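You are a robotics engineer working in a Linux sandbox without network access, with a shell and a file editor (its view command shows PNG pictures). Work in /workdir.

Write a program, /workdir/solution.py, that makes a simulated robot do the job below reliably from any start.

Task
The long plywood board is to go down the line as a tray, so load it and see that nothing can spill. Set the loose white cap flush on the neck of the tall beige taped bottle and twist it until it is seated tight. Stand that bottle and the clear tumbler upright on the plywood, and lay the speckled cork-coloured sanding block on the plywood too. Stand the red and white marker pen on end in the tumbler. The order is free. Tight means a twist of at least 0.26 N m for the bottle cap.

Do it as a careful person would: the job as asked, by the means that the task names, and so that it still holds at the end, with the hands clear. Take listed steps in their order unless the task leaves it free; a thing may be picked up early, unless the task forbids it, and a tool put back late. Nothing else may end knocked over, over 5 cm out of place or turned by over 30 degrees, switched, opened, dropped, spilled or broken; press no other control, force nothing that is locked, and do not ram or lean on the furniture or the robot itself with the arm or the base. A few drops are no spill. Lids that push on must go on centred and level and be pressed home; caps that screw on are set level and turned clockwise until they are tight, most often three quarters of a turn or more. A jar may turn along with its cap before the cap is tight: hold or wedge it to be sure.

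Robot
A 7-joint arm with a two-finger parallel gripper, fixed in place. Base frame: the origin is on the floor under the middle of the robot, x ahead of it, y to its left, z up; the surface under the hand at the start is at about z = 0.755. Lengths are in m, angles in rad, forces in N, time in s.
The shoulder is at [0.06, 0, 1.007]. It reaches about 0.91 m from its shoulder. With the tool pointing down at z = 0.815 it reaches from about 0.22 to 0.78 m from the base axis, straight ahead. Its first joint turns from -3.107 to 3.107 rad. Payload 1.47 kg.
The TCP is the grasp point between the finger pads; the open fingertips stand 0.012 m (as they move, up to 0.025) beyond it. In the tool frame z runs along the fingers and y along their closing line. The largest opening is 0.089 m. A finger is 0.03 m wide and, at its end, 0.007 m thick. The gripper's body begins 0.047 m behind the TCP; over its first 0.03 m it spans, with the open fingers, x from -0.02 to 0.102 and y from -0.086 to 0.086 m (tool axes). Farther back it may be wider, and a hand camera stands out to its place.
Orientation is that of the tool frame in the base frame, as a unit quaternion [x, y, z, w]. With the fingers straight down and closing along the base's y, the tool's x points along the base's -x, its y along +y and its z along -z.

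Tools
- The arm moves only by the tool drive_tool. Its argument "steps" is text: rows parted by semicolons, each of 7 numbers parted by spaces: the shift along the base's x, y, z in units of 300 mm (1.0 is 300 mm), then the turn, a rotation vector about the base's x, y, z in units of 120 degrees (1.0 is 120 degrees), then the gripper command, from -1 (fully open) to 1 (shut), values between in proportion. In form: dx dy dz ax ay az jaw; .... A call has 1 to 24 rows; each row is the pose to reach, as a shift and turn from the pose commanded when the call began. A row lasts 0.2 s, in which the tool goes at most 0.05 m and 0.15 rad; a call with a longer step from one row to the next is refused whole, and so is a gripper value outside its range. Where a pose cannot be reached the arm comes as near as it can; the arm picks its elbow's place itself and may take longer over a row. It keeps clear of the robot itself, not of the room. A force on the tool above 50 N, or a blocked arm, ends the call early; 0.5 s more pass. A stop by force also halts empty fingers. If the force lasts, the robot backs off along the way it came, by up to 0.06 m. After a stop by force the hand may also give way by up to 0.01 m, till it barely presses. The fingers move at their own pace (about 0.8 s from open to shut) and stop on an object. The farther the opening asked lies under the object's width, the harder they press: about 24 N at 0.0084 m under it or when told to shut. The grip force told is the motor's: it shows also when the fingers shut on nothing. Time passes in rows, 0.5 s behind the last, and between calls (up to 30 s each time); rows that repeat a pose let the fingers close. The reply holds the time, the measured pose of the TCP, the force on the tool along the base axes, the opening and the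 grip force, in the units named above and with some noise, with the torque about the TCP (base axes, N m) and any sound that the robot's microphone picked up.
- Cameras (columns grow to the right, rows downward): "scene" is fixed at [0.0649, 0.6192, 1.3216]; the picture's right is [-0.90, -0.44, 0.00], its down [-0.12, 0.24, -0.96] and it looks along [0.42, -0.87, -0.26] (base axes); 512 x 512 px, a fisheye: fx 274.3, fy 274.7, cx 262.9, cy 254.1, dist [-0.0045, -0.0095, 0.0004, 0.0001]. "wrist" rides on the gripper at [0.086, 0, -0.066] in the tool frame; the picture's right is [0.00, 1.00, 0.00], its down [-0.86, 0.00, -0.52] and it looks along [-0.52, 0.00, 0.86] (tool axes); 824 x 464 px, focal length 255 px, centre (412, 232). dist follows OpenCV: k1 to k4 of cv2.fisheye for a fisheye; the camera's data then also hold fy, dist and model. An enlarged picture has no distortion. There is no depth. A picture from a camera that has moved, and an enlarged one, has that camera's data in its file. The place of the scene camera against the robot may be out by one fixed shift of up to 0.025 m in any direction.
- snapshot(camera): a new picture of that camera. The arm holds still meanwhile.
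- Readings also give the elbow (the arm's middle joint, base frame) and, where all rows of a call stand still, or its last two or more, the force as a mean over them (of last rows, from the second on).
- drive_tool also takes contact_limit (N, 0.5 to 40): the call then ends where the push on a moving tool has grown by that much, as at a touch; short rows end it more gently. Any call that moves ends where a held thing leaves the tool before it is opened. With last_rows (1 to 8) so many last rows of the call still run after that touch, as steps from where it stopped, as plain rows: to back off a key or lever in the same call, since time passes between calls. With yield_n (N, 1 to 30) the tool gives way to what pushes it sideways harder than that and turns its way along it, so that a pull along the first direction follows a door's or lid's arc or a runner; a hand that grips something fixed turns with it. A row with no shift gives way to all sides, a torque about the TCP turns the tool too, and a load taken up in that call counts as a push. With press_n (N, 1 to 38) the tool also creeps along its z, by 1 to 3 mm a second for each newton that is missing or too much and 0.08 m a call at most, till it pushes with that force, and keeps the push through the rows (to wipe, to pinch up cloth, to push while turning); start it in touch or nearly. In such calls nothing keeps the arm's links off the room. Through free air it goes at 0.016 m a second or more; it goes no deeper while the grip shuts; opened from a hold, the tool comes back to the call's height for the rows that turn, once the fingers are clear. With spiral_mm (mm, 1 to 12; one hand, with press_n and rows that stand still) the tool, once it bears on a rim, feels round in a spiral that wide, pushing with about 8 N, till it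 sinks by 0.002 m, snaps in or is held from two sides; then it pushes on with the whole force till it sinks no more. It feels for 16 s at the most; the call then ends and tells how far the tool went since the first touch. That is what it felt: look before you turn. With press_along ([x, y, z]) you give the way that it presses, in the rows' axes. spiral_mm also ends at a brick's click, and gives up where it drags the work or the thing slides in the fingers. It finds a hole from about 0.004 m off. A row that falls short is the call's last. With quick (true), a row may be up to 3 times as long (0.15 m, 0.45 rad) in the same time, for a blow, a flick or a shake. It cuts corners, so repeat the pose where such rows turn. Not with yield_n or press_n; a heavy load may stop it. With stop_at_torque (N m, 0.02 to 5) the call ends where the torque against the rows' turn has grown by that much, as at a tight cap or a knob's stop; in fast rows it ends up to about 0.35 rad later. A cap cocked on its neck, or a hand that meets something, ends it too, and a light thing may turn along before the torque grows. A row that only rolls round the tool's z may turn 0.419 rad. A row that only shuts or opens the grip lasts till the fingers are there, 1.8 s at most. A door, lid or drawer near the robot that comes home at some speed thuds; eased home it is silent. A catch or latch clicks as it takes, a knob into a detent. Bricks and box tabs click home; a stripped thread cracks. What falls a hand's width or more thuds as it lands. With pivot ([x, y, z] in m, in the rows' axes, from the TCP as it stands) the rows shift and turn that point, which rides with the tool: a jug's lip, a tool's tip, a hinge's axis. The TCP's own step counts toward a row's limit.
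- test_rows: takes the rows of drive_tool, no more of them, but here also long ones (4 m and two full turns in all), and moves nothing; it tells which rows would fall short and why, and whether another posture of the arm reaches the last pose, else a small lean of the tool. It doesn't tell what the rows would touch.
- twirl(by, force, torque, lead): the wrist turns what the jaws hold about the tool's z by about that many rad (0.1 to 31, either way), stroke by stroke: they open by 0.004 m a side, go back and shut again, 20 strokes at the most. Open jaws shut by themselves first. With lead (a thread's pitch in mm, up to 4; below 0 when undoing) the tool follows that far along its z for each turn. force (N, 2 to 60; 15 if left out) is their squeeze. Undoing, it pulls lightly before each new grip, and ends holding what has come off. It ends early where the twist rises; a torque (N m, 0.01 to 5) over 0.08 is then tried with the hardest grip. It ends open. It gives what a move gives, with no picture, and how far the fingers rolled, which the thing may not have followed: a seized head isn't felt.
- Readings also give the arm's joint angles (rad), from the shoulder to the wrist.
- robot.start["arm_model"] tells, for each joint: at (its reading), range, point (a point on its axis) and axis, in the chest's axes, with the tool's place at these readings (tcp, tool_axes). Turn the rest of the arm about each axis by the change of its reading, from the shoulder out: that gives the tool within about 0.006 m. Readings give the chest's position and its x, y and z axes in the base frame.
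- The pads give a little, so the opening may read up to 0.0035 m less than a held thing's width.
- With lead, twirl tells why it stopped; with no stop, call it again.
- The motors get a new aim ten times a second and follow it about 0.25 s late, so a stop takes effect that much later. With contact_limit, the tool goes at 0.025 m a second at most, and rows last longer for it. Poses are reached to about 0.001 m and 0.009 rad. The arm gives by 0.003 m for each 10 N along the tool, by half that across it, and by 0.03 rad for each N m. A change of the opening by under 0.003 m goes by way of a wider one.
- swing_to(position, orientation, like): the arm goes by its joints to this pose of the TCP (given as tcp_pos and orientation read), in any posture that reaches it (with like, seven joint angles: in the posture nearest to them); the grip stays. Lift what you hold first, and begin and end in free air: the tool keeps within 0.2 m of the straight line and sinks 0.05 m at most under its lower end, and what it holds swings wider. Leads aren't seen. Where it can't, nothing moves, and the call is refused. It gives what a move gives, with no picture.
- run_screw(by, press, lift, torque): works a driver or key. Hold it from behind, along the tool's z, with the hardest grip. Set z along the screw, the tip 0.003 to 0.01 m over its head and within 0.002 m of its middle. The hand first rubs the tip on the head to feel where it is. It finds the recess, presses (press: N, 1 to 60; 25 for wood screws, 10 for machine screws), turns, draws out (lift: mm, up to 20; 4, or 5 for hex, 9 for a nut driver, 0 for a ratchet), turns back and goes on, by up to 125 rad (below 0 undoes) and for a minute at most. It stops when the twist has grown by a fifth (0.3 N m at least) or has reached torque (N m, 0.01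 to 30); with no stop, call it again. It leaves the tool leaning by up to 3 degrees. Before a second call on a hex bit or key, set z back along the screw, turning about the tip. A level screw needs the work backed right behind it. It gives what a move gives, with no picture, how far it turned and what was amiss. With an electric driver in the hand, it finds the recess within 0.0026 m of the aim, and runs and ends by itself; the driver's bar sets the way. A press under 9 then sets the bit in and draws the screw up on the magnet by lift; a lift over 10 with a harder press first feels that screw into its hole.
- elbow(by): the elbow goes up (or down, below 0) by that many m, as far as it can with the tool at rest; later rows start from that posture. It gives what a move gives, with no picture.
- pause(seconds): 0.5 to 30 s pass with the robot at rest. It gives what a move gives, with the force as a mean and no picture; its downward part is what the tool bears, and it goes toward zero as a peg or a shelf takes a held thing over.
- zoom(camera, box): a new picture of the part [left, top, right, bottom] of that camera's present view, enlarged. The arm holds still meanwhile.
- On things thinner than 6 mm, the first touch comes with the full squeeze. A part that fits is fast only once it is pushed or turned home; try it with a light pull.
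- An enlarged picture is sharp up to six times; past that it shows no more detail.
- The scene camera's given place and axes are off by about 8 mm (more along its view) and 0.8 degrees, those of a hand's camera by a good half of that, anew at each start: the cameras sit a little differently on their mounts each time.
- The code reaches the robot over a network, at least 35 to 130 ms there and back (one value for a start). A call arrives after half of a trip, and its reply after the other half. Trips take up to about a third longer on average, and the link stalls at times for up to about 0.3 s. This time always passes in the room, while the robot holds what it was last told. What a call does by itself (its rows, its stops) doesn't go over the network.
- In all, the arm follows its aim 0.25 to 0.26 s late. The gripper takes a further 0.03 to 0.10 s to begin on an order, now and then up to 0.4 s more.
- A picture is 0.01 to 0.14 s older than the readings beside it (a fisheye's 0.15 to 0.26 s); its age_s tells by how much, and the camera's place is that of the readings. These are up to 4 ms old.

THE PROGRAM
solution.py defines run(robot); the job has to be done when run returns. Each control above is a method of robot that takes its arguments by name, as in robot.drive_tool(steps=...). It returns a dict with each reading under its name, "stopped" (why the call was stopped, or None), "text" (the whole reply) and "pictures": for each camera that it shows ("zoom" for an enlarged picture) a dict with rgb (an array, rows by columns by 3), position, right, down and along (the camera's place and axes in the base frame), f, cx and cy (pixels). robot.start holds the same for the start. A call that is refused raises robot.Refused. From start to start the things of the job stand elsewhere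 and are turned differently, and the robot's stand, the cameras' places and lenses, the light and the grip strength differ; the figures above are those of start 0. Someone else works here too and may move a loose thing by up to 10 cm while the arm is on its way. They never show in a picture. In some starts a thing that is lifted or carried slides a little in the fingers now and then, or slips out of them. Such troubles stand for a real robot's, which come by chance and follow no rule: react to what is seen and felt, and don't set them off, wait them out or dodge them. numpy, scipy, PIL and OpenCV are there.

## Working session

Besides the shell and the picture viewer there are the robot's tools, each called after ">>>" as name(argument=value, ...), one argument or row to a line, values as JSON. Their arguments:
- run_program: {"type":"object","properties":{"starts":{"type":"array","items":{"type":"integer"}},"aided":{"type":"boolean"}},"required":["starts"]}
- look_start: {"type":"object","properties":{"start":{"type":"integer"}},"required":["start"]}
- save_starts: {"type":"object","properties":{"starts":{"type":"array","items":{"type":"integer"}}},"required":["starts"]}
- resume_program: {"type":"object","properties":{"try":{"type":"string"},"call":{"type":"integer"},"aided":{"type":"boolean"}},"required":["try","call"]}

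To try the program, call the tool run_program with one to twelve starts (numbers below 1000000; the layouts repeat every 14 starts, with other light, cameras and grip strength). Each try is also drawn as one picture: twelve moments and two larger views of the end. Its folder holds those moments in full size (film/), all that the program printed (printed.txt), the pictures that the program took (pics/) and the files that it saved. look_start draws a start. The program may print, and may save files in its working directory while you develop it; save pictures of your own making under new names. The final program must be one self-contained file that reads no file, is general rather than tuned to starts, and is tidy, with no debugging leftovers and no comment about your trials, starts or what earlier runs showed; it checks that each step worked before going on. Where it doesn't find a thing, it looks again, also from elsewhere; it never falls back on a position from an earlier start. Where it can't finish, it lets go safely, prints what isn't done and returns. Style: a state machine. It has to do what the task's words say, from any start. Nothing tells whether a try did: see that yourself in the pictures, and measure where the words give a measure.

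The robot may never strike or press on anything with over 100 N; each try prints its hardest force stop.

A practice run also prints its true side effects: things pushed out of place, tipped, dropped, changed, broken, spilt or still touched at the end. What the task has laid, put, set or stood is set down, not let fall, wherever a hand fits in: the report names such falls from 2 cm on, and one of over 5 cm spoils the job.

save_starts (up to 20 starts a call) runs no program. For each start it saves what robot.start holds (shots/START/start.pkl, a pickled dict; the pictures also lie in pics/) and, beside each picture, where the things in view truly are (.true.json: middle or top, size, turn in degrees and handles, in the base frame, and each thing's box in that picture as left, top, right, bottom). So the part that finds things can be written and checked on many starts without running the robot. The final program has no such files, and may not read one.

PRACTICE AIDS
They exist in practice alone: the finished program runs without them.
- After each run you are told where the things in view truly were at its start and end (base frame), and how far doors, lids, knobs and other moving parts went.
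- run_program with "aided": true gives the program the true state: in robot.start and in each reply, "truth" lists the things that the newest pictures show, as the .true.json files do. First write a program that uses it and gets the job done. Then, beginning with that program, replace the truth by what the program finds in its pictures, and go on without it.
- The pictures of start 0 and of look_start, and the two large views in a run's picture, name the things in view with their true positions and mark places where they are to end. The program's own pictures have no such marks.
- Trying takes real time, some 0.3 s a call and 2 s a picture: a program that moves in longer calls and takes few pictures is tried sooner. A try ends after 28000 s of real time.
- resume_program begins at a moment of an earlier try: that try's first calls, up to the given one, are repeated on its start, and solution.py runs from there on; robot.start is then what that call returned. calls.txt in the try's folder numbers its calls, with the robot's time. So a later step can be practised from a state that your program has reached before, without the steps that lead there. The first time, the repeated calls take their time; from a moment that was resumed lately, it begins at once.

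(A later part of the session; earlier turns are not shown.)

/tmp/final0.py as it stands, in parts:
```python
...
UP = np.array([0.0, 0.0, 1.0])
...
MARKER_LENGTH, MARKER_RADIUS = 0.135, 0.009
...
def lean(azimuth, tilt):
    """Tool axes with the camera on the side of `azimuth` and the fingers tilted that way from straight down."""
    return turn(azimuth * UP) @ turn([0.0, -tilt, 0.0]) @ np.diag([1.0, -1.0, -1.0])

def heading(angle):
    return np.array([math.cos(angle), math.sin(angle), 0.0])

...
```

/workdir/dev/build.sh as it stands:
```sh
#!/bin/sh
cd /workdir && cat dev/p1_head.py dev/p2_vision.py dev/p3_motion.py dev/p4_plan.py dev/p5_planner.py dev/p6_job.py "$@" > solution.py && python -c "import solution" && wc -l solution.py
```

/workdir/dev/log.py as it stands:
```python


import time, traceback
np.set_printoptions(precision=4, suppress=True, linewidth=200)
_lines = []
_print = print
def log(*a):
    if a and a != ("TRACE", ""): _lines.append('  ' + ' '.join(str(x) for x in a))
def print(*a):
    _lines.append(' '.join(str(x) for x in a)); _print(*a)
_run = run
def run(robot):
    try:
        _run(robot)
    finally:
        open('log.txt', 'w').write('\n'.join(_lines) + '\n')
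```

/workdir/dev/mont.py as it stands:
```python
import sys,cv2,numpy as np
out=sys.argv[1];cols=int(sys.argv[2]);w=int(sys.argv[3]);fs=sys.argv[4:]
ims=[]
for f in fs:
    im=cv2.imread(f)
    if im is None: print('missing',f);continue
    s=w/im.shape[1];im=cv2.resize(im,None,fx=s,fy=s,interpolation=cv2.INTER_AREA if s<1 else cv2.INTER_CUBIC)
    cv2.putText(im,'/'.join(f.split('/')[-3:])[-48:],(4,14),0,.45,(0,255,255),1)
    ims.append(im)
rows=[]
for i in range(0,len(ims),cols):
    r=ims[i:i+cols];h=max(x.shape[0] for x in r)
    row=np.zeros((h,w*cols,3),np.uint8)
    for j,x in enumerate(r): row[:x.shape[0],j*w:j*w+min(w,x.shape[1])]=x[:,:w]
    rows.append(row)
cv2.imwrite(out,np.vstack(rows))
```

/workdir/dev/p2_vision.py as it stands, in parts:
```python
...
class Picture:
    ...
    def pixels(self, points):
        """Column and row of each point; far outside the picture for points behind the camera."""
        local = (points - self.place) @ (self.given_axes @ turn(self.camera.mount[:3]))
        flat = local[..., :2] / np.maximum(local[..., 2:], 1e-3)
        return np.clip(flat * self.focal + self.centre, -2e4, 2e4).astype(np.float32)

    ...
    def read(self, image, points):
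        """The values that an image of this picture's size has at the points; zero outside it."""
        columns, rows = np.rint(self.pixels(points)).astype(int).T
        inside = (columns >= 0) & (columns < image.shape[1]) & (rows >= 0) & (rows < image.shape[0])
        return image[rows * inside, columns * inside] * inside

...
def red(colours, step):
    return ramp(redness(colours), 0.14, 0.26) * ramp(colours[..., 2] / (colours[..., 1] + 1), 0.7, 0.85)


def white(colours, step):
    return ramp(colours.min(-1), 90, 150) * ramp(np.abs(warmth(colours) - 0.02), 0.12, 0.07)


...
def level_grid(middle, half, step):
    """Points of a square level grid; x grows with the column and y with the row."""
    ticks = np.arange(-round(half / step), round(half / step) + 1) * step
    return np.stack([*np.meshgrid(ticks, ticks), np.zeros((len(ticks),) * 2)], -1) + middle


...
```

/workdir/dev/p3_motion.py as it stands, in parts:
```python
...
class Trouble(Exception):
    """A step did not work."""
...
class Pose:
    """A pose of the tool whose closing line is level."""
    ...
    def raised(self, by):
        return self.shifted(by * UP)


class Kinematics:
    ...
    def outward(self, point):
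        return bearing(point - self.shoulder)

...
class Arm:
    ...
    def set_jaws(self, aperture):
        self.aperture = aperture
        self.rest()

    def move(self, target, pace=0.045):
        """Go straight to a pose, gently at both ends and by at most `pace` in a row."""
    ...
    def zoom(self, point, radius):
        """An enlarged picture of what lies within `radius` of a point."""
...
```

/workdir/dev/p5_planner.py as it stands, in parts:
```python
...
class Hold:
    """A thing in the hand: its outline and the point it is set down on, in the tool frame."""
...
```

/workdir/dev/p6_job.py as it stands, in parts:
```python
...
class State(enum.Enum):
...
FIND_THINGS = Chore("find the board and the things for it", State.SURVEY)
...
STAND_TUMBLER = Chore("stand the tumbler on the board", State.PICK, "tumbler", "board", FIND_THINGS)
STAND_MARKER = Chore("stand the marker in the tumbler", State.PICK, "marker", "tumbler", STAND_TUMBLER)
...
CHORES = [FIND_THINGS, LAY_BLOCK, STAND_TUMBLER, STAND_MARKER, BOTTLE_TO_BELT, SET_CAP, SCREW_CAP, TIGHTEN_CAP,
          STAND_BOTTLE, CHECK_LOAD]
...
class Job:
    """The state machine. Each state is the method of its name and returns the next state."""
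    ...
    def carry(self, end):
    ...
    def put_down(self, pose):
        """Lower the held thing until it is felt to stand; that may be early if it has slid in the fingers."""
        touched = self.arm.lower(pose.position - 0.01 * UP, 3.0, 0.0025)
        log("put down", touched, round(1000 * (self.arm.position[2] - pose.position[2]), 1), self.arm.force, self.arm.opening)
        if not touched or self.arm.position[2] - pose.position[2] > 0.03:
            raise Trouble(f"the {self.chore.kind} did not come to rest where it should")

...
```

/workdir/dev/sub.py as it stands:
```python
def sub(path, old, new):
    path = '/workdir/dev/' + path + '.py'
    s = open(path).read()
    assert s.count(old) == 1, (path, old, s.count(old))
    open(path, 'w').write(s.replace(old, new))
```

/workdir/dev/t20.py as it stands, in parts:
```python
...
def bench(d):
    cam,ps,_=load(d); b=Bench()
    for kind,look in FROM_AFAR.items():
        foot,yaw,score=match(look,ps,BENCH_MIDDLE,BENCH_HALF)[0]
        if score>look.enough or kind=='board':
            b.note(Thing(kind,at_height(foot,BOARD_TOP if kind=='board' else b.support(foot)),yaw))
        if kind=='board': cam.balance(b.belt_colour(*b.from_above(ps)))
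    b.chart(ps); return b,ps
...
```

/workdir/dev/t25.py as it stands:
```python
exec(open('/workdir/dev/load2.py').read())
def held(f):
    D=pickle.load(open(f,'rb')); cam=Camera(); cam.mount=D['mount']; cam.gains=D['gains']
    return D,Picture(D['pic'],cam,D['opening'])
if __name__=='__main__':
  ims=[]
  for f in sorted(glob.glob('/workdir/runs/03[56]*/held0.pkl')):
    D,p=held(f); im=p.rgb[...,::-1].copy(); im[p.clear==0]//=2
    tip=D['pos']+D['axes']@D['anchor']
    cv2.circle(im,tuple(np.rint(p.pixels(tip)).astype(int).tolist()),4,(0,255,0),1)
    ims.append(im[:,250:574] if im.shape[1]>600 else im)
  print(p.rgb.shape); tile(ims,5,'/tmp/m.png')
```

```bash
cd /workdir && cat dev/load2.py; cat > dev/t26.py <<'E'
exec(open('/workdir/dev/t25.py').read().split("if __name__")[0])
ims=[]
for f in sorted(glob.glob('/workdir/runs/03[56]*/held*.pkl')):
    D,p=held(f)
    tip=D['pos']+D['axes']@D['anchor']
    c=p.colours
    u,v=np.rint(p.pixels(tip)).astype(int)
    print(f[-30:],round(math.degrees(D['tilt'])),p.focal,u,v,D['anchor'].round(3))
    for dv in range(-40,25,4):
        col=c[v+dv,u]; print('  ',dv,col.round(),round(float(red(col,0)),2),round(float(white(col,0)),2),end=';')
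    print()
    im=p.rgb[max(v-140,0):v+50,u-60:u+60,::-1].copy()
    ims.append(cv2.resize(im,None,fx=3,fy=3,interpolation=cv2.INTER_CUBIC))
cv2.imwrite('/tmp/m.png',np.hstack(ims))
E
python dev/t26.py
```

```text
import pickle,glob,time,sys,json,os
exec(''.join(open('/workdir/dev/%s.py'%n).read() for n in ('p1_head','p2_vision','p3_motion') + (('p4_plan',) if os.path.exists('/workdir/dev/p4_plan.py') else ())))
np.set_printoptions(precision=4,suppress=True,linewidth=160)
NAMES={'board':'long plywood offcut','block':'sanding block','marker':'marker pen','tumbler':'tumbler','cap':'bottle cap','bottle':'taped bottle'}
def data(f):
    d=json.load(open(f[:-4]+'.json'));d['rgb']=cv2.imread(f)[...,::-1];return d
def truth(n):
    return pickle.load(open(glob.glob('/workdir/runs/01[12]_start%d/truth.pkl'%(n%14))[0],'rb'))
def load(d,n=9):
    cam=Camera()
    ps=[Picture(data(f),cam,.0888) for f in sorted(glob.glob(d+'/pics/*_wrist.png'))[1:n+1]]
    if os.path.exists(d+'/mount.npy'): cam.mount=np.load(d+'/mount.npy')
    else: print(cam.calibrate(ps));np.save(d+'/mount.npy',cam.mount)
    return cam,ps,truth(int(d.split('start')[1]))
def tile(ims,cols,out):
    while len(ims)%cols: ims.append(ims[0]*0)
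    cv2.imwrite(out,np.vstack([np.hstack(ims[i:i+cols]) for i in range(0,len(ims),cols)]))
log=print
dir/runs/035_start10/held0.pkl -20 394.9 399 281 [-0.101 -0.     0.06 ]
   -40 [96. 90. 87.] 0.0 0.0;   -36 [106.  98.  95.] 0.0 0.08;   -32 [114. 112. 107.] 0.0 0.28;   -28 [119. 116. 112.] 0.0 0.37;   -24 [119. 117. 113.] 0.0 0.39;   -20 [121. 118. 114.] 0.0 0.4;   -16 [125. 122. 118.] 0.0 0.47;   -12 [132. 129. 125.] 0.0 0.59;   -8 [82. 54. 56.] 0.35 0.0;   -4 [103.  42.  47.] 1.0 0.0;   0 [105.  44.  50.] 1.0 0.0;   4 [108.  44.  51.] 1.0 0.0;   8 [110.  46.  53.] 1.0 0.0;   12 [111.  48.  56.] 1.0 0.0;   16 [104.  54.  76.] 1.0 0.0;   20 [ 70.  86. 142.] 0.0 0.0;   24 [ 65.  89. 148.] 0.0 0.0;
dir/runs/035_start10/held1.pkl -20 394.9 399 280 [-0.101 -0.     0.06 ]
   -40 [62. 61. 64.] 0.0 0.0;   -36 [62. 62. 63.] 0.0 0.0;   -32 [63. 62. 64.] 0.0 0.0;   -28 [63. 63. 65.] 0.0 0.0;   -24 [64. 64. 65.] 0.0 0.0;   -20 [56. 56. 57.] 0.0 0.0;   -16 [39. 39. 38.] 0.0 0.0;   -12 [37. 36. 36.] 0.0 0.0;   -8 [32. 31. 31.] 0.0 0.0;   -4 [26. 25. 24.] 0.0 0.0;   0 [17. 16. 16.] 0.0 0.0;   4 [20. 19. 19.] 0.0 0.0;   8 [26. 26. 28.] 0.0 0.0;   12 [38. 38. 41.] 0.0 0.0;   16 [45. 45. 47.] 0.0 0.0;   20 [45. 46. 48.] 0.0 0.0;   24 [45. 46. 48.] 0.0 0.0;
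dir/runs/035_start11/held0.pkl -10 394.9 414 329 [-0.106  0.     0.041]
   -40 [149. 143. 134.] 0.0 0.73;   -36 [138. 109. 102.] 0.0 0.01;   -32 [132.  92.  86.] 0.22 0.0;   -28 [139. 104.  98.] 0.0 0.0;   -24 [137.  96.  90.] 0.2 0.0;   -20 [161. 150. 141.] 0.0 0.84;   -16 [165. 161. 152.] 0.0 1.0;   -12 [166. 163. 153.] 0.0 1.0;   -8 [167. 164. 154.] 0.0 1.0;   -4 [170. 166. 157.] 0.0 1.0;   0 [173. 168. 158.] 0.0 1.0;   4 [171. 155. 147.] 0.0 0.94;   8 [127.  56.  51.] 1.0 0.0;   12 [112.  93.  90.] 0.0 0.0;   16 [ 95. 104. 101.] 0.0 0.08;   20 [ 95. 103. 101.] 0.0 0.08;   24 [ 95. 104. 101.] 0.0 0.08;
dir/runs/035_start11/held1.pkl -10 394.9 414 329 [-0.106  0.     0.041]
   -40 [13. 13. 13.] 0.0 0.0;   -36 [ 9. 10.  9.] 0.0 0.0;   -32 [6. 6. 6.] 0.0 0.0;   -28 [3. 3. 3.] 0.0 0.0;   -24 [2. 2. 2.] 0.0 0.0;   -20 [2. 3. 3.] 0.0 0.0;   -16 [3. 3. 3.] 0.0 0.0;   -12 [4. 4. 4.] 0.0 0.0;   -8 [6. 6. 5.] 0.0 0.0;   -4 [7. 7. 7.] 0.0 0.0;   0 [8. 7. 8.] 0.0 0.0;   4 [9. 9. 9.] 0.0 0.0;   8 [31. 33. 32.] 0.0 0.0;   12 [ 95. 104. 101.] 0.0 0.08;   16 [ 94. 104. 100.] 0.0 0.06;   20 [ 95. 105. 102.] 0.0 0.08;   24 [ 95. 105. 101.] 0.0 0.08;
kdir/runs/035_start2/held0.pkl -20 394.9 400 288 [-0.101  0.     0.06 ]
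   -40 [125. 104. 100.] 0.0 0.12;   -36 [136. 120. 116.] 0.0 0.43;   -32 [157. 152. 146.] 0.0 0.93;   -28 [167. 162. 155.] 0.0 1.0;   -24 [174. 168. 160.] 0.0 1.0;   -20 [178. 172. 164.] 0.0 1.0;   -16 [184. 177. 170.] 0.0 1.0;   -12 [186. 178. 171.] 0.0 1.0;   -8 [125.  76.  73.] 0.68 0.0;   -4 [155.  69.  66.] 1.0 0.0;   0 [157.  70.  66.] 1.0 0.0;   4 [159.  70.  67.] 1.0 0.0;   8 [160.  71.  68.] 1.0 0.0;   12 [161.  71.  68.] 1.0 0.0;   16 [143.  92.  89.] 0.49 0.0;   20 [107. 117. 115.] 0.0 0.29;   24 [106. 116. 115.] 0.0 0.27;
kdir/runs/035_start2/held1.pkl -20 394.9 400 288 [-0.101  0.     0.06 ]
   -40 [57. 57. 58.] 0.0 0.0;   -36 [57. 58. 58.] 0.0 0.0;   -32 [57. 58. 58.] 0.0 0.0;   -28 [57. 58. 59.] 0.0 0.0;   -24 [57. 58. 59.] 0.0 0.0;   -20 [38. 37. 38.] 0.0 0.0;   -16 [29. 28. 27.] 0.0 0.0;   -12 [27. 25. 25.] 0.0 0.0;   -8 [24. 22. 21.] 0.0 0.0;   -4 [19. 17. 17.] 0.0 0.0;   0 [13. 12. 12.] 0.0 0.0;   4 [29. 27. 29.] 0.0 0.0;   8 [36. 35. 38.] 0.0 0.0;   12 [42. 42. 44.] 0.0 0.0;   16 [44. 43. 46.] 0.0 0.0;   20 [45. 46. 47.] 0.0 0.0;   24 [47. 48. 49.] 0.0 0.0;
kdir/runs/035_start5/held0.pkl -10 394.9 414 331 [-0.106  0.     0.041]
   -40 [109. 105. 100.] 0.0 0.17;   -36 [111. 107. 101.] 0.0 0.19;   -32 [112. 104.  98.] 0.0 0.14;   -28 [99. 72. 69.] 0.0 0.0;   -24 [103.  76.  72.] 0.0 0.0;   -20 [103.  73.  69.] 0.1 0.0;   -16 [106.  80.  75.] 0.0 0.0;   -12 [124. 117. 111.] 0.0 0.35;   -8 [126. 121. 115.] 0.0 0.41;   -4 [127. 123. 117.] 0.0 0.44;   0 [129. 125. 118.] 0.0 0.47;   4 [131. 126. 120.] 0.0 0.51;   8 [132. 127. 121.] 0.0 0.52;   12 [115.  84.  80.] 0.0 0.0;   16 [93. 45. 43.] 1.0 0.0;   20 [76. 76. 74.] 0.0 0.0;   24 [72. 79. 77.] 0.0 0.0;
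kdir/runs/035_start5/held1.pkl -10 394.9 414 331 [-0.106  0.     0.041]
   -40 [10. 10. 11.] 0.0 0.0;   -36 [ 9.  9. 10.] 0.0 0.0;   -32 [16. 16. 17.] 0.0 0.0;   -28 [20. 20. 21.] 0.0 0.0;   -24 [22. 22. 23.] 0.0 0.0;   -20 [31. 32. 33.] 0.0 0.0;   -16 [41. 40. 43.] 0.0 0.0;   -12 [43. 43. 44.] 0.0 0.0;   -8 [43. 42. 44.] 0.0 0.0;   -4 [27. 27. 29.] 0.0 0.0;   0 [10. 11. 11.] 0.0 0.0;   4 [10. 10. 11.] 0.0 0.0;   8 [10. 10. 10.] 0.0 0.0;   12 [ 9.  9. 10.] 0.0 0.0;   16 [33. 35. 35.] 0.0 0.0;   20 [40. 43. 43.] 0.0 0.0;   24 [40. 43. 43.] 0.0 0.0;
kdir/runs/035_start7/held0.pkl -10 394.9 409 332 [-0.094 -0.     0.038]
   -40 [124. 122. 115.] 0.0 0.41;   -36 [131. 128. 120.] 0.0 0.5;   -32 [133. 131. 125.] 0.0 0.59;   -28 [60. 41. 39.] 0.16 0.0;   -24 [103.  44.  41.] 1.0 0.0;   -20 [105.  44.  41.] 1.0 0.0;   -16 [107.  45.  42.] 1.0 0.0;   -12 [109.  46.  42.] 1.0 0.0;   -8 [112.  47.  44.] 1.0 0.0;   -4 [113.  48.  45.] 1.0 0.0;   0 [114.  49.  45.] 1.0 0.0;   4 [115.  49.  46.] 1.0 0.0;   8 [104.  66.  63.] 0.49 0.0;   12 [86. 93. 91.] 0.0 0.0;   16 [86. 93. 91.] 0.0 0.0;   20 [85. 93. 91.] 0.0 0.0;   24 [86. 93. 92.] 0.0 0.0;
kdir/runs/035_start7/held1.pkl -10 394.9 409 333 [-0.094 -0.     0.038]
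   -40 [36. 34. 32.] 0.0 0.0;   -36 [29. 28. 26.] 0.0 0.0;   -32 [21. 19. 19.] 0.0 0.0;   -28 [15. 14. 13.] 0.0 0.0;   -24 [13. 11. 10.] 0.0 0.0;   -20 [10.  9.  8.] 0.0 0.0;   -16 [7. 6. 5.] 0.0 0.0;   -12 [5. 3. 3.] 0.0 0.0;   -8 [4. 3. 3.] 0.0 0.0;   -4 [4. 3. 3.] 0.0 0.0;   0 [4. 3. 2.] 0.0 0.0;   4 [5. 4. 3.] 0.0 0.0;   8 [6. 4. 3.] 0.0 0.0;   12 [8. 6. 5.] 0.0 0.0;   16 [10.  8.  5.] 0.0 0.0;   20 [13.  9.  7.] 0.0 0.0;   24 [14. 11.  9.] 0.0 0.0;
```

View /tmp/m.png

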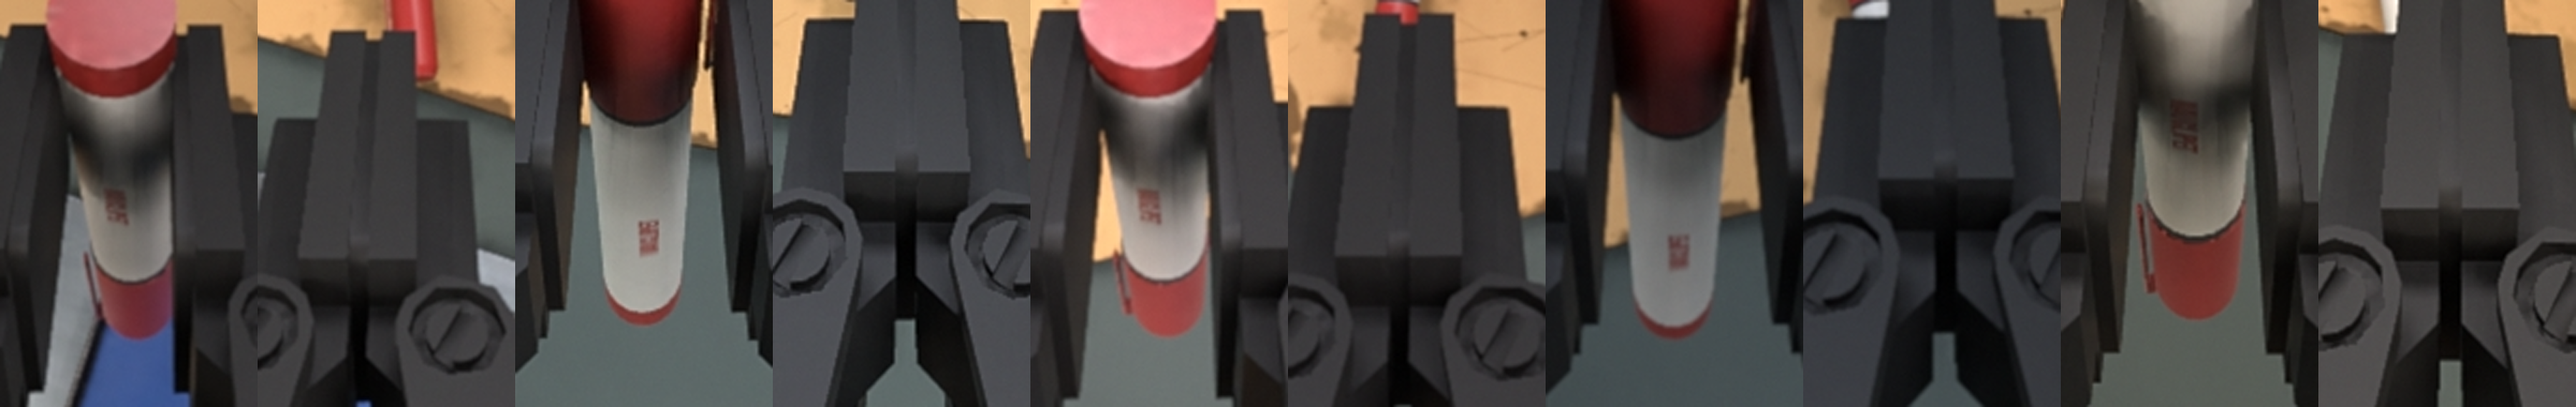

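```bash
cd /workdir && cat > /tmp/ed.py <<'E'
import sys; sys.path.insert(0,'dev')
from sub import sub
sub('p2_vision','''def marker_stands(pictures, tumbler):''','''def shows_red(picture, point, half):
    """Whether a few square millimetres of red are seen within `half` of a point."""
    points = level_grid(point, half, 0.0005).reshape(-1, 3)
    log("red", (picture.read(red(picture.colours, 0), points) > 0.5).sum())
    return (picture.read(red(picture.colours, 0), points) > 0.5).sum() > 15


def marker_stands(pictures, tumbler):''')
sub('p6_job','''            self.carry(entry)
            self.put_down(pose)
''','''            self.carry(entry)
            if goal == "tumbler" and self.marker_has_swung():
                raise Trouble("the marker has swung in the fingers")
            self.put_down(pose)
''')
sub('p6_job','''    def holds(self, chore):''','''    def marker_has_swung(self):
        """Whether the red lower end of the held marker is missing from where it should hang."""
        pose = self.arm.pose
        place = pose.position + pose.axes @ self.hold.anchor - MARKER_RADIUS * heading(pose.azimuth)
        return not shows_red(self.arm.zoom(place, 0.05), place, 0.016)

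    def holds(self, chore):''')
sub('p5_planner','- 0.01 * heading(self.kinematics.outward(foot)))]','- 0.012 * heading(self.kinematics.outward(foot)))]')
E
python /tmp/ed.py && cat > dev/e28.py <<'E'

CHORES[:] = [FIND_THINGS, STAND_TUMBLER, STAND_MARKER]
_close_on = Job.close_on
_first = [True]
def close_on(self, kind, grasp, grip):
    # experiment: on the first pick, hold the marker 30 degrees off what Hold is told
    if kind == "marker" and _first[0]:
        _first[0] = False
        _close_on(self, kind, grasp, grip)
        home = self.arm.pose
        self.arm.set_jaws(0.03)
        tilt = home.tilt - 0.5
        pads = home.position + home.axes @ [0, 0, 0.018]
        other = Pose(pads - lean(home.azimuth, tilt) @ [0, 0, 0.018] + 0.004 * UP, home.azimuth, tilt)
        self.arm.move(other.raised(0.003), 0.01)
        self.arm.move(other, 0.01)
        self.arm.set_jaws(0.0)
        log("regrip", self.arm.opening)
        self.hold = Hold(self.bench.things[kind], home)
        self.arm.move(other.raised(0.07), 0.02)
        self.arm.move(home.raised(0.07), 0.02)
        raise Jump
    _close_on(self, kind, grasp, grip)
class Jump(BaseException): pass
_pick = Job.pick
def pick(self):
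    try: return _pick(self)
    except Jump: return State.DELIVER
Job.close_on, Job.pick = close_on, pick
E
dev/build.sh dev/log.py dev/e28.py; cat dev/ev.sh
```

```text
1604 solution.py
#!/bin/sh
# short view of the logs of a run
for d in /workdir/runs/$1_start*; do echo "== $d"; grep -E "^[A-Z]|^  short|attempts|TRACE" $d/log.txt | cut -c1-${2:-130}; echo "  pecks $(grep -c 'fit cap' $d/log.txt) puts $(grep 'put down' $d/log.txt | awk '{printf "%s ", $4}') twists $(grep 'twist \[' $d/log.txt | awk '{printf "%s ", $NF}')"; done
```

>>> run_program(
  starts=[2,5,7,10,11],
)

```text
start 2: the program ran to its end; ended at 201 s after 118 calls; force stops 0; side effects: none; picture: runs/036_start2/film.png
truly, at the start (base frame, m): taped bottle middle [0.549, 0.277, 0.881], turned -88.0 degrees; sanding block middle [0.255, 0.558, 0.77], turned 139.0 degrees; long plywood offcut middle [0.578, 0.619, 0.75], turned -117.0 degrees; tumbler middle [0.371, 0.283, 0.801], turned -141.0 degrees; marker pen middle [0.153, 0.653, 0.764], turned 147.0 degrees
truly, at the end (base frame, m): taped bottle middle [0.549, 0.277, 0.881], turned -88.0 degrees; sanding block middle [0.256, 0.557, 0.77], turned 139.0 degrees; long plywood offcut middle [0.578, 0.619, 0.75], turned -117.0 degrees; tumbler middle [0.578, 0.618, 0.799], turned -110.0 degrees; marker pen middle [0.59, 0.631, 0.828], turned -130.0 degrees; ink pad middle [0.337, 0.406, 0.763], turned 135.0 degrees
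truly, parts that move: pliers handle turns from 0 (shut) to 30 (open) degrees: 0 at the start, 0 to 0 on the way, 0 at the end
PICK: the arm fell short of its aim

start 5: the program ran to its end; ended at 284 s after 164 calls; force stops 0; side effects: none; picture: runs/036_start5/film.png
truly, at the start (base frame, m): taped bottle middle [0.274, -0.277, 0.881], turned -68.0 degrees; sanding block middle [0.355, 0.21, 0.77], turned 98.0 degrees; long plywood offcut middle [0.754, -0.039, 0.75], turned -171.0 degrees; tumbler middle [0.359, -0.073, 0.801], turned -167.0 degrees; marker pen middle [0.37, 0.37, 0.764], turned 102.0 degrees
truly, at the end (base frame, m): taped bottle middle [0.274, -0.277, 0.881], turned -68.0 degrees; sanding block middle [0.355, 0.21, 0.77], turned 98.0 degrees; long plywood offcut middle [0.754, -0.039, 0.75], turned -171.0 degrees; tumbler middle [0.743, -0.043, 0.799], turned -157.0 degrees; marker pen middle [0.755, -0.044, 0.824], turned -3.0 degrees; left-foot lasted shoe middle [0.711, 0.35, 0.79], turned 178.0 degrees
truly, parts that move: pliers handle turns from 0 (shut) to 30 (open) degrees: 0 at the start, 0 to 0 on the way, 0 at the end
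DELIVER: a move was stopped: stopped in row 12: the held thing left the tool; the commanded pose is now the measured one

start 7: the program ran to its end; ended at 394 s after 215 calls; force stops 0; side effects: none; picture: runs/036_start7/film.png
truly, at the start (base frame, m): taped bottle middle [0.309, -0.316, 0.881], turned -2.0 degrees; sanding block middle [0.355, 0.146, 0.77], turned 98.0 degrees; long plywood offcut middle [0.765, 0.061, 0.75], turned -13.0 degrees; tumbler middle [0.244, -0.119, 0.801], turned -6.0 degrees; marker pen middle [0.379, 0.299, 0.764], turned -126.0 degrees
truly, at the end (base frame, m): taped bottle middle [0.309, -0.316, 0.881], turned -2.0 degrees; sanding block middle [0.355, 0.146, 0.77], turned 98.0 degrees; long plywood offcut middle [0.765, 0.061, 0.75], turned -13.0 degrees; tumbler middle [0.764, 0.061, 0.799], turned 164.0 degrees; marker pen middle [0.495, 0.199, 0.757], turned -100.0 degrees; shoe hammer middle [0.245, 0.21, 0.767], turned 94.0 degrees; ink pad middle [0.325, 0.001, 0.763], turned 90.0 degrees; rubber stamp middle [0.35, 0.416, 0.794], turned 95.0 degrees
truly, parts that move: pliers handle turns from 0 (shut) to 30 (open) degrees: 0 at the start, 0 to 0 on the way, 0 at the end
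DELIVER: the marker has swung in the fingers
RECOVER: the arm fell short of its aim
DELIVER: the marker has swung in the fingers
DELIVER: the arm fell short of its aim
RECOVER: row 1 steps farther than a row can; nothing moved
RELEASE: the arm fell short of its aim
Not done: stand the marker in the tumbler.

start 10: the program ran to its end; ended at 199 s after 116 calls; force stops 0; side effects: none; picture: runs/036_start10/film.png
truly, at the start (base frame, m): taped bottle middle [0.411, -0.268, 0.881], turned -68.0 degrees; sanding block middle [0.523, 0.392, 0.77], turned -101.0 degrees; long plywood offcut middle [0.683, 0.208, 0.75], turned -180.0 degrees; tumbler middle [0.533, 0.089, 0.801], turned -91.0 degrees; marker pen middle [0.52, 0.549, 0.764], turned 102.0 degrees
truly, at the end (base frame, m): taped bottle middle [0.411, -0.268, 0.881], turned -68.0 degrees; sanding block middle [0.522, 0.39, 0.77], turned -101.0 degrees; long plywood offcut middle [0.683, 0.208, 0.75], turned -180.0 degrees; tumbler middle [0.684, 0.207, 0.799], turned -84.0 degrees; marker pen middle [0.7, 0.213, 0.828], turned -159.0 degrees; ink pad middle [0.475, 0.244, 0.763], turned 90.0 degrees; shoe hammer middle [0.395, 0.453, 0.767], turned 94.0 degrees
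truly, parts that move: pliers handle turns from 0 (shut) to 30 (open) degrees: 0 at the start, 0 to 0 on the way, 0 at the end
PICK: the arm fell short of its aim

start 11: the program ran to its end; ended at 285 s after 164 calls; force stops 0; side effects: none; picture: runs/036_start11/film.png
truly, at the start (base frame, m): taped bottle middle [0.374, -0.237, 0.881], turned 138.0 degrees; sanding block middle [0.387, 0.221, 0.77], turned -82.0 degrees; long plywood offcut middle [0.746, 0.097, 0.75], turned 179.0 degrees; tumbler middle [0.228, -0.069, 0.801], turned 5.0 degrees; marker pen middle [0.397, 0.377, 0.764], turned 94.0 degrees
truly, at the end (base frame, m): taped bottle middle [0.374, -0.237, 0.881], turned 138.0 degrees; sanding block middle [0.387, 0.221, 0.77], turned -82.0 degrees; long plywood offcut middle [0.746, 0.097, 0.75], turned 179.0 degrees; tumbler middle [0.75, 0.098, 0.799], turned 174.0 degrees; marker pen middle [0.763, 0.1, 0.825], turned 13.0 degrees; left-foot lasted shoe middle [0.711, 0.45, 0.79], turned 178.0 degrees
truly, parts that move: pliers handle turns from 0 (shut) to 30 (open) degrees: 0 at the start, 0 to 0 on the way, 0 at the end
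DELIVER: the marker has swung in the fingers
```

```bash
cd /workdir && for s in 7 11 5; do echo == $s; sed -n '/spot marker/,$p' runs/036_start$s/log.txt | cut -c1-260; done; grep -h "  red" runs/036_start{2,10}/log.txt
```

```text
== 7
  spot marker [0.381  0.2985 0.755 ] yaw 234 score 0.89 off 2.2 0.012
  spot marker [0.382  0.3004 0.755 ] yaw 233 score 0.87 off 2.1 0.012
  grasp marker [ 10. -10.] 0.0168 28.2 [0.759, 0.398, 0.012, 2.059, -0.04, 0.855, -0.143]
  regrip 0.0169
  route [([0.402, 0.325, 0.855], 0.2), ([0.654, 0.171, 0.968], -0.2), ([0.654, 0.171, 0.968], -0.2)]
   [0.583, 0.197, -0.33, 2.033, -2.457, 0.195, 2.606]
  spot tumbler [0.7631 0.061  0.753 ] yaw 0 score 0.75 off 1.6 0.012
  route [([0.654, 0.172, 0.967], -0.2), ([0.764, 0.06, 0.968], 0.0), ([0.764, 0.06, 0.968], 0.0)]
   [-0.201, 0.501, 0.269, 1.604, -2.695, 0.033, 2.555]
  red 0
DELIVER: the marker has swung in the fingers
  route [([0.764, 0.06, 0.967], 0.0), ([0.401, 0.326, 0.967], 0.2), ([0.401, 0.326, 0.809], 0.2)]
   [1.138, 0.963, -0.689, 1.297, -2.616, -1.243, 2.615]
  put down True 2.3 [-1.1  0.4  0.5] 0.0169
  short Pose(position=array([0.4008, 0.3262, 1.12  ]), azimuth=0.9494531608501463, tilt=-0.17030367233651098) [0.4005 0.3248 1.0004] [0.925, 0.768, -0.356, 0.916, -2.944, -1.653, 2.838] clock: 173.4
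tcp_pos: [0.4005, 0.3248, 1.0004]
orientation: [0.887, 0.454, -0.075, 0.037]
ft_force: [0.3, -0.9, -1.0]
ft_torque: [-0.03, -0.01, 0.04]
gripper_width: 0.0389
grip_force: 0.0
joint angles: [0.925, 0.768, -0.356, 0.916, -2.944, -1.653, 2.838]
elbow: [0.2179, 0.1784, 1.1854]
out of reach,
  short Pose(position=array([0.3137, 0.242 , 1.12  ]), azimuth=0.9459390103278739, tilt=-0.16744858265423274) [0.345  0.2717 1.0771] [0.993, 0.4, -0.332, 1.264, -3.056, -1.648, 2.873] clock: 174.8
tcp_pos: [0.345, 0.2717, 1.0771]
orientation: [0.887, 0.454, -0.069, 0.036]
ft_force: [0.2, 0.3, 1.1]
ft_torque: [0.03, -0.01, 0.03]
gripper_width: 0.0389
grip_force: 0.2
joint angles: [0.993, 0.4, -0.332, 1.264, -3.056, -1.648, 2.873]
elbow: [0.161, 0.1248, 1.2568]
out of reach, approa
RECOVER: the arm fell short of its aim
  short Pose(position=array([0.3448, 0.2713, 1.12  ]), azimuth=0.946240408023904, tilt=-0.15588910994914354) [0.3435 0.2708 1.0807] [0.995, 0.393, -0.332, 1.262, -3.058, -1.655, 2.875] clock: 178.2
tcp_pos: [0.3435, 0.2708, 1.0807]
orientation: [0.887, 0.454, -0.069, 0.036]
ft_force: [0.4, -0.6, 0.5]
ft_torque: [0.01, -0.02, 0.01]
gripper_width: 0.0606
grip_force: 0.0
joint angles: [0.995, 0.393, -0.332, 1.262, -3.058, -1.655, 2.875]
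elbow: [0.1606, 0.1214, 1.2581]
out of reach, a
  spot tumbler [0.7642 0.0602 0.753 ] yaw 0 score 0.93 off 1.3 0.012
  spot marker [0.3835 0.3003 0.755 ] yaw 234 score 0.89 off 2.8 0.012
  spot marker [0.3854 0.3024 0.755 ] yaw 234 score 0.77 off 2.8 0.012
  grasp marker [-168.  -20.] 0.02 28.5 [0.853, 0.066, 0.014, 2.709, 0.951, 0.03, 2.119]
  route [([0.357, 0.264, 0.811], -2.9), ([0.657, 0.171, 0.983], -0.2), ([0.657, 0.171, 0.983], -0.2)]
   [0.85, 0.215, -0.71, 2.08, -1.388, -0.035, 1.536]
  spot tumbler [0.7628 0.0605 0.753 ] yaw 0 score 0.79 off 1.4 0.012
  route [([0.658, 0.172, 1.023], -0.2), ([0.767, 0.06, 1.023], 0.0), ([0.767, 0.06, 0.983], 0.0)]
   [0.007, 0.419, 0.035, 1.899, -0.337, -0.089, 0.293]
  red 5
DELIVER: the marker has swung in the fingers
  route [([0.767, 0.06, 1.023], 0.0), ([0.357, 0.264, 1.023], -2.9), ([0.357, 0.264, 0.811], -2.9)]
   [1.121, -0.051, -0.333, 2.772, 0.504, 0.077, 2.487]
  put down True 9.7 [0.6 0.7 0.2] 0.02
  spot tumbler [0.764  0.0601 0.753 ] yaw 0 score 0.93 off 1.2 0.012
  spot marker [0.3846 0.2983 0.755 ] yaw 233 score 0.89 off 1.5 0.012
  spot marker [0.3867 0.3003 0.755 ] yaw 233 score 0.78 off 2.9 0.012
  grasp marker [-169.  -20.] 0.0192 28.2 [0.866, 0.058, 0.0, 2.716, 0.949, 0.026, 2.143]
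  route [([0.357, 0.262, 0.812], -2.9), ([0.635, 0.15, 0.984], 0.0), ([0.635, 0.15, 0.984], 0.0)]
  short Pose(position=array([0.6354, 0.15  , 0.9842]), azimuth=np.float64(0.28532690221449475), tilt=0.9050209595396143) [0.641  0.1492 0.9987] [0.26, 0.133, 0.164, 2.04, 1.894, -0.134, -1.833] clock: 368.2
tcp_pos: [0.641, 0.1492, 0.9987]
orientation: [0.884, 0.126, 0.445, -0.062]
ft_force: [1.4, -0.4, 3.9]
ft_torque: [-0.09, 0.34, 0.05]
gripper_width: 0.0182
grip_force: 28.0
joint angles: [0.26, 0.133, 0.164, 2.04, 1.894, -0.134, -1.833]
elbow: [0.146, 0.0326, 1.2909]
joints allow a turn
DELIVER: the arm fell short of its aim
  route [([0.641, 0.149, 0.999], 0.0), ([0.357, 0.262, 0.999], -2.9), ([0.357, 0.262, 0.812], -2.9)]
RECOVER: row 1 steps farther than a row can; nothing moved
  TRACE Traceback (most recent call last):
  File "solution.py", line 1186, in run
    state = getattr(self, state.name.lower())()
  File "solution.py", line 1333, in recover
    self.carry(self.hold.grasp.raised(0.025))
    ~~~~~~~~~~^^^^^^^^^^^^^^^^^^^^^^^^^^^^^^^
  File "solution.py", line 1497, in carry
    self.arm.move(stop, 0.03)
    ~~~~~~~~~~~~~^^^^^^^^^^^^
  File "solution.py", line 641, in move
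    stopped = self.drive([(position - self.aim, turn_between(self.axes, axes))
                          for position, axes in path[first:first + 24]])
  File "solution.py", line 615, in drive
    self.reply = self.robot.drive_tool(steps=steps, **options)
                 ~~~~~~~~~~~~~~~~~~~~~^^^^^^^^^^^^^^^^^^^^^^^^
    return self._answer()
           ~~~~~~~~~~~~^^
Refused: row 1 steps farther than a row can; nothing moved

  short Pose(position=array([0.4961, 0.2055, 1.12  ]), azimuth=4.564567799309948, tilt=0.27850805960082614) [0.4943 0.2065 0.9966] [0.625, 0.813, -0.194, 0.843, 3.056, -1.655, -0.942] clock: 392.6
tcp_pos: [0.4943, 0.2065, 0.9966]
orientation: [-0.646, 0.751, -0.092, -0.103]
ft_force: [-0.9, -0.4, 0.2]
ft_torque: [-0.03, -0.02, -0.02]
gripper_width: 0.0395
grip_force: 0.1
joint angles: [0.625, 0.813, -0.194, 0.843, 3.056, -1.655, -0.942]
elbow: [0.2665, 0.1374, 1.1711]
out of rea
  short Pose(position=array([0.3859, 0.155 , 1.12  ]), azimuth=4.563060703614486, tilt=0.27699892861375675) [0.4108 0.1661 1.0866] [0.826, 0.384, -0.382, 1.281, 3.053, -1.648, -0.967] clock: 394.2
tcp_pos: [0.4108, 0.1661, 1.0866]
orientation: [-0.648, 0.75, -0.093, -0.1]
ft_force: [0.5, 0.2, 0.4]
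ft_torque: [0.01, 0.02, 0.0]
gripper_width: 0.0398
grip_force: 0.1
joint angles: [0.826, 0.384, -0.382, 1.281, 3.053, -1.648, -0.967]
elbow: [0.1803, 0.1006, 1.2589]
out of reach, appro
RELEASE: the arm fell short of its aim
  attempts [1, 1, 3] cpu 62
Not done: stand the marker in the tumbler.
== 11
  spot marker [0.397  0.3762 0.755 ] yaw 94 score 0.88 off 2.7 0.012
  spot marker [0.3969 0.3727 0.755 ] yaw 94 score 0.81 off 3.5 0.012
  grasp marker [ 42. -10.] 0.0203 24.0 [0.942, 0.541, -0.009, 1.827, -0.14, 0.911, -0.607]
  regrip 0.0206
  route [([0.394, 0.415, 0.855], 0.7), ([0.637, 0.203, 0.979], -0.2), ([0.637, 0.203, 0.979], -0.2)]
   [0.871, 0.178, -0.578, 2.035, -2.464, 0.14, 2.628]
  spot tumbler [0.7491 0.0987 0.753 ] yaw 0 score 0.78 off 2.2 0.012
  route [([0.636, 0.202, 0.979], -0.2), ([0.753, 0.098, 0.979], 0.0), ([0.753, 0.098, 0.979], 0.0)]
   [-0.089, 0.463, 0.199, 1.604, -2.714, -0.007, 2.611]
  red 0
DELIVER: the marker has swung in the fingers
  route [([0.753, 0.098, 0.98], 0.0), ([0.393, 0.416, 0.98], 0.7), ([0.393, 0.416, 0.811], 0.7)]
   [0.066, 0.885, 1.124, 1.751, -0.918, 1.29, -0.141]
  put down True 3.1 [ 0.3 -0.8  0.2] 0.0203
  spot tumbler [0.7512 0.0981 0.753 ] yaw 0 score 0.92 off 2.2 0.012
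  spot marker [0.3951 0.3786 0.755 ] yaw 93 score 0.88 off 2.9 0.012
  spot marker [0.3953 0.3755 0.755 ] yaw 93 score 0.81 off 3.1 0.012
  grasp marker [ 41. -10.] 0.02 23.7 [0.941, 0.553, -0.003, 1.81, -0.136, 0.922, -0.595]
  route [([0.393, 0.419, 0.81], 0.7), ([0.393, 0.419, 0.979], 0.7), ([0.618, 0.181, 0.979], 0.0), ([0.618, 0.181, 0.979], 0.0)]
   [1.358, 0.164, -1.021, 2.112, 2.763, 0.152, -2.641]
  spot tumbler [0.7493 0.0988 0.753 ] yaw 0 score 0.76 off 2.0 0.012
  route [([0.618, 0.18, 1.02], 0.0), ([0.753, 0.101, 1.02], 0.2), ([0.753, 0.101, 0.979], 0.2)]
   [0.867, 0.541, -0.827, 1.801, 2.084, 0.429, -1.869]
  red 74
  put down True -3.2 [-0.9  0.9  0.3] 0.02
  marker 579 934
  attempts [1, 1, 2] cpu 49
== 5
  spot marker [0.3685 0.3677 0.755 ] yaw 102 score 0.87 off 3.2 0.012
  spot marker [0.3684 0.3662 0.755 ] yaw 102 score 0.78 off 1.5 0.012
  grasp marker [ 48. -10.] 0.0201 23.0 [0.951, 0.461, 0.035, 1.967, -0.188, 0.845, -0.663]
  regrip 0.0204
  route [([0.359, 0.408, 0.854], 0.8), ([0.653, 0.082, 0.978], -0.2), ([0.653, 0.082, 0.978], -0.2)]
  stop: stopped in row 12: the held thing left the tool; the commanded pose is now the measured one
DELIVER: a move was stopped: stopped in row 12: the held thing left the tool; the commanded pose is now the measured one
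  spot tumbler [ 0.7423 -0.0439  0.753 ] yaw 0 score 0.90 off 0.2 0.012
  spot marker [0.3983 0.241  0.755 ] yaw 283 score 0.35 off 7.2 0.012
  spot marker [0.3855 0.3295 0.755 ] yaw 267 score 0.58 off 93.8 0.12
  spot marker [0.3849 0.3299 0.755 ] yaw 267 score 0.58 off 0.7 0.012
  spot marker [0.3929 0.2408 0.755 ] yaw 280 score 0.57 off 4.8 0.012
  spot marker [0.3836 0.3297 0.755 ] yaw 267 score 0.57 off 94.2 0.12
  spot marker [0.3831 0.3299 0.755 ] yaw 268 score 0.58 off 0.5 0.012
  swing refused [-1.0173 -0.7906 -0.0001  2.3226 -0.0002  1.0668  0.0003] [-0.604, 0.038, -0.122, 1.531, 0.01, 1.379, -0.01]
  spot marker [0.3869 0.365  0.755 ] yaw 87 score 0.88 off 3.2 0.012
  spot marker [0.3862 0.363  0.755 ] yaw 87 score 0.80 off 2.1 0.012
  grasp marker [ 36. -10.] 0.02 23.6 [0.911, 0.527, 0.016, 1.855, -0.133, 0.909, -0.503]
  route [([0.389, 0.408, 0.809], 0.6), ([0.389, 0.408, 0.98], 0.6), ([0.654, 0.082, 0.98], -0.2), ([0.654, 0.082, 0.98], -0.2)]
   [0.18, 0.105, -0.065, 2.119, -2.34, 0.223, 2.44]
  spot tumbler [ 0.7408 -0.0434  0.753 ] yaw 0 score 0.79 off 1.5 0.012
  route [([0.653, 0.082, 0.979], -0.2), ([0.746, -0.044, 0.98], 0.0), ([0.746, -0.044, 0.98], 0.0)]
   [-0.403, 0.435, 0.312, 1.672, -2.658, 0.019, 2.517]
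  red 56
  put down True -4.4 [1.1 0.5 0.2] 0.0195
  marker 512 730
  attempts [1, 1, 2] cpu 60
  red 585
  red 668
```

```bash
cd /workdir && grep -n "zoom" runs/036_start7/calls.txt | tail -14 | cut -c1-150; ls runs/036_start7/pics | grep png | tail -14; grep -rn "joints allow" runs/0*/log.txt | head; tail -5 runs/036_start7/calls.txt | cut -c1-300
```

```text
63:63 108.6 s zoom
66:66 111.2 s zoom
69:69 114.3 s zoom
74:74 126.0 s zoom
87:87 150.8 s zoom
92:92 156.3 s zoom
108:108 186.7 s zoom
135:135 222.5 s zoom
140:140 236.6 s zoom
148:148 256.6 s zoom
153:153 268.3 s zoom
165:165 299.6 s zoom
192:192 335.0 s zoom
197:197 348.7 s zoom
168_zoom.png
177_zoom.png
183_zoom.png
197_zoom.png
200_wrist.png
203_wrist.png
206_wrist.png
209_wrist.png
213_wrist.png
216_wrist.png
219_wrist.png
222_wrist.png
226_zoom.png
231_zoom.png
runs/036_start10/log.txt:28:joints allow a t
runs/036_start2/log.txt:28:joints allow a t
runs/036_start7/log.txt:90:joints allow a turn
209 387.7 s drive_tool
210 389.3 s drive_tool
211 390.9 s drive_tool
212 392.6 s drive_tool
213 394.2 s drive_tool
```

```bash
cd /workdir && ls runs/036_start7/pics | grep zoom.png | tr '\n' ' '; grep -c zoom runs/036_start7/calls.txt; python dev/mont.py /tmp/m.png 3 600 $(ls runs/036_start7/pics/*zoom.png | tail -10 | sed -n '2p;7p') $(ls runs/036_start11/pics/*zoom.png | tail -10)
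```

```text
036_zoom.png 040_zoom.png 044_zoom.png 051_zoom.png 055_zoom.png 065_zoom.png 076_zoom.png 078_zoom.png 082_zoom.png 085_zoom.png 091_zoom.png 107_zoom.png 112_zoom.png 131_zoom.png 162_zoom.png 168_zoom.png 177_zoom.png 183_zoom.png 197_zoom.png 226_zoom.png 231_zoom.png 21
```

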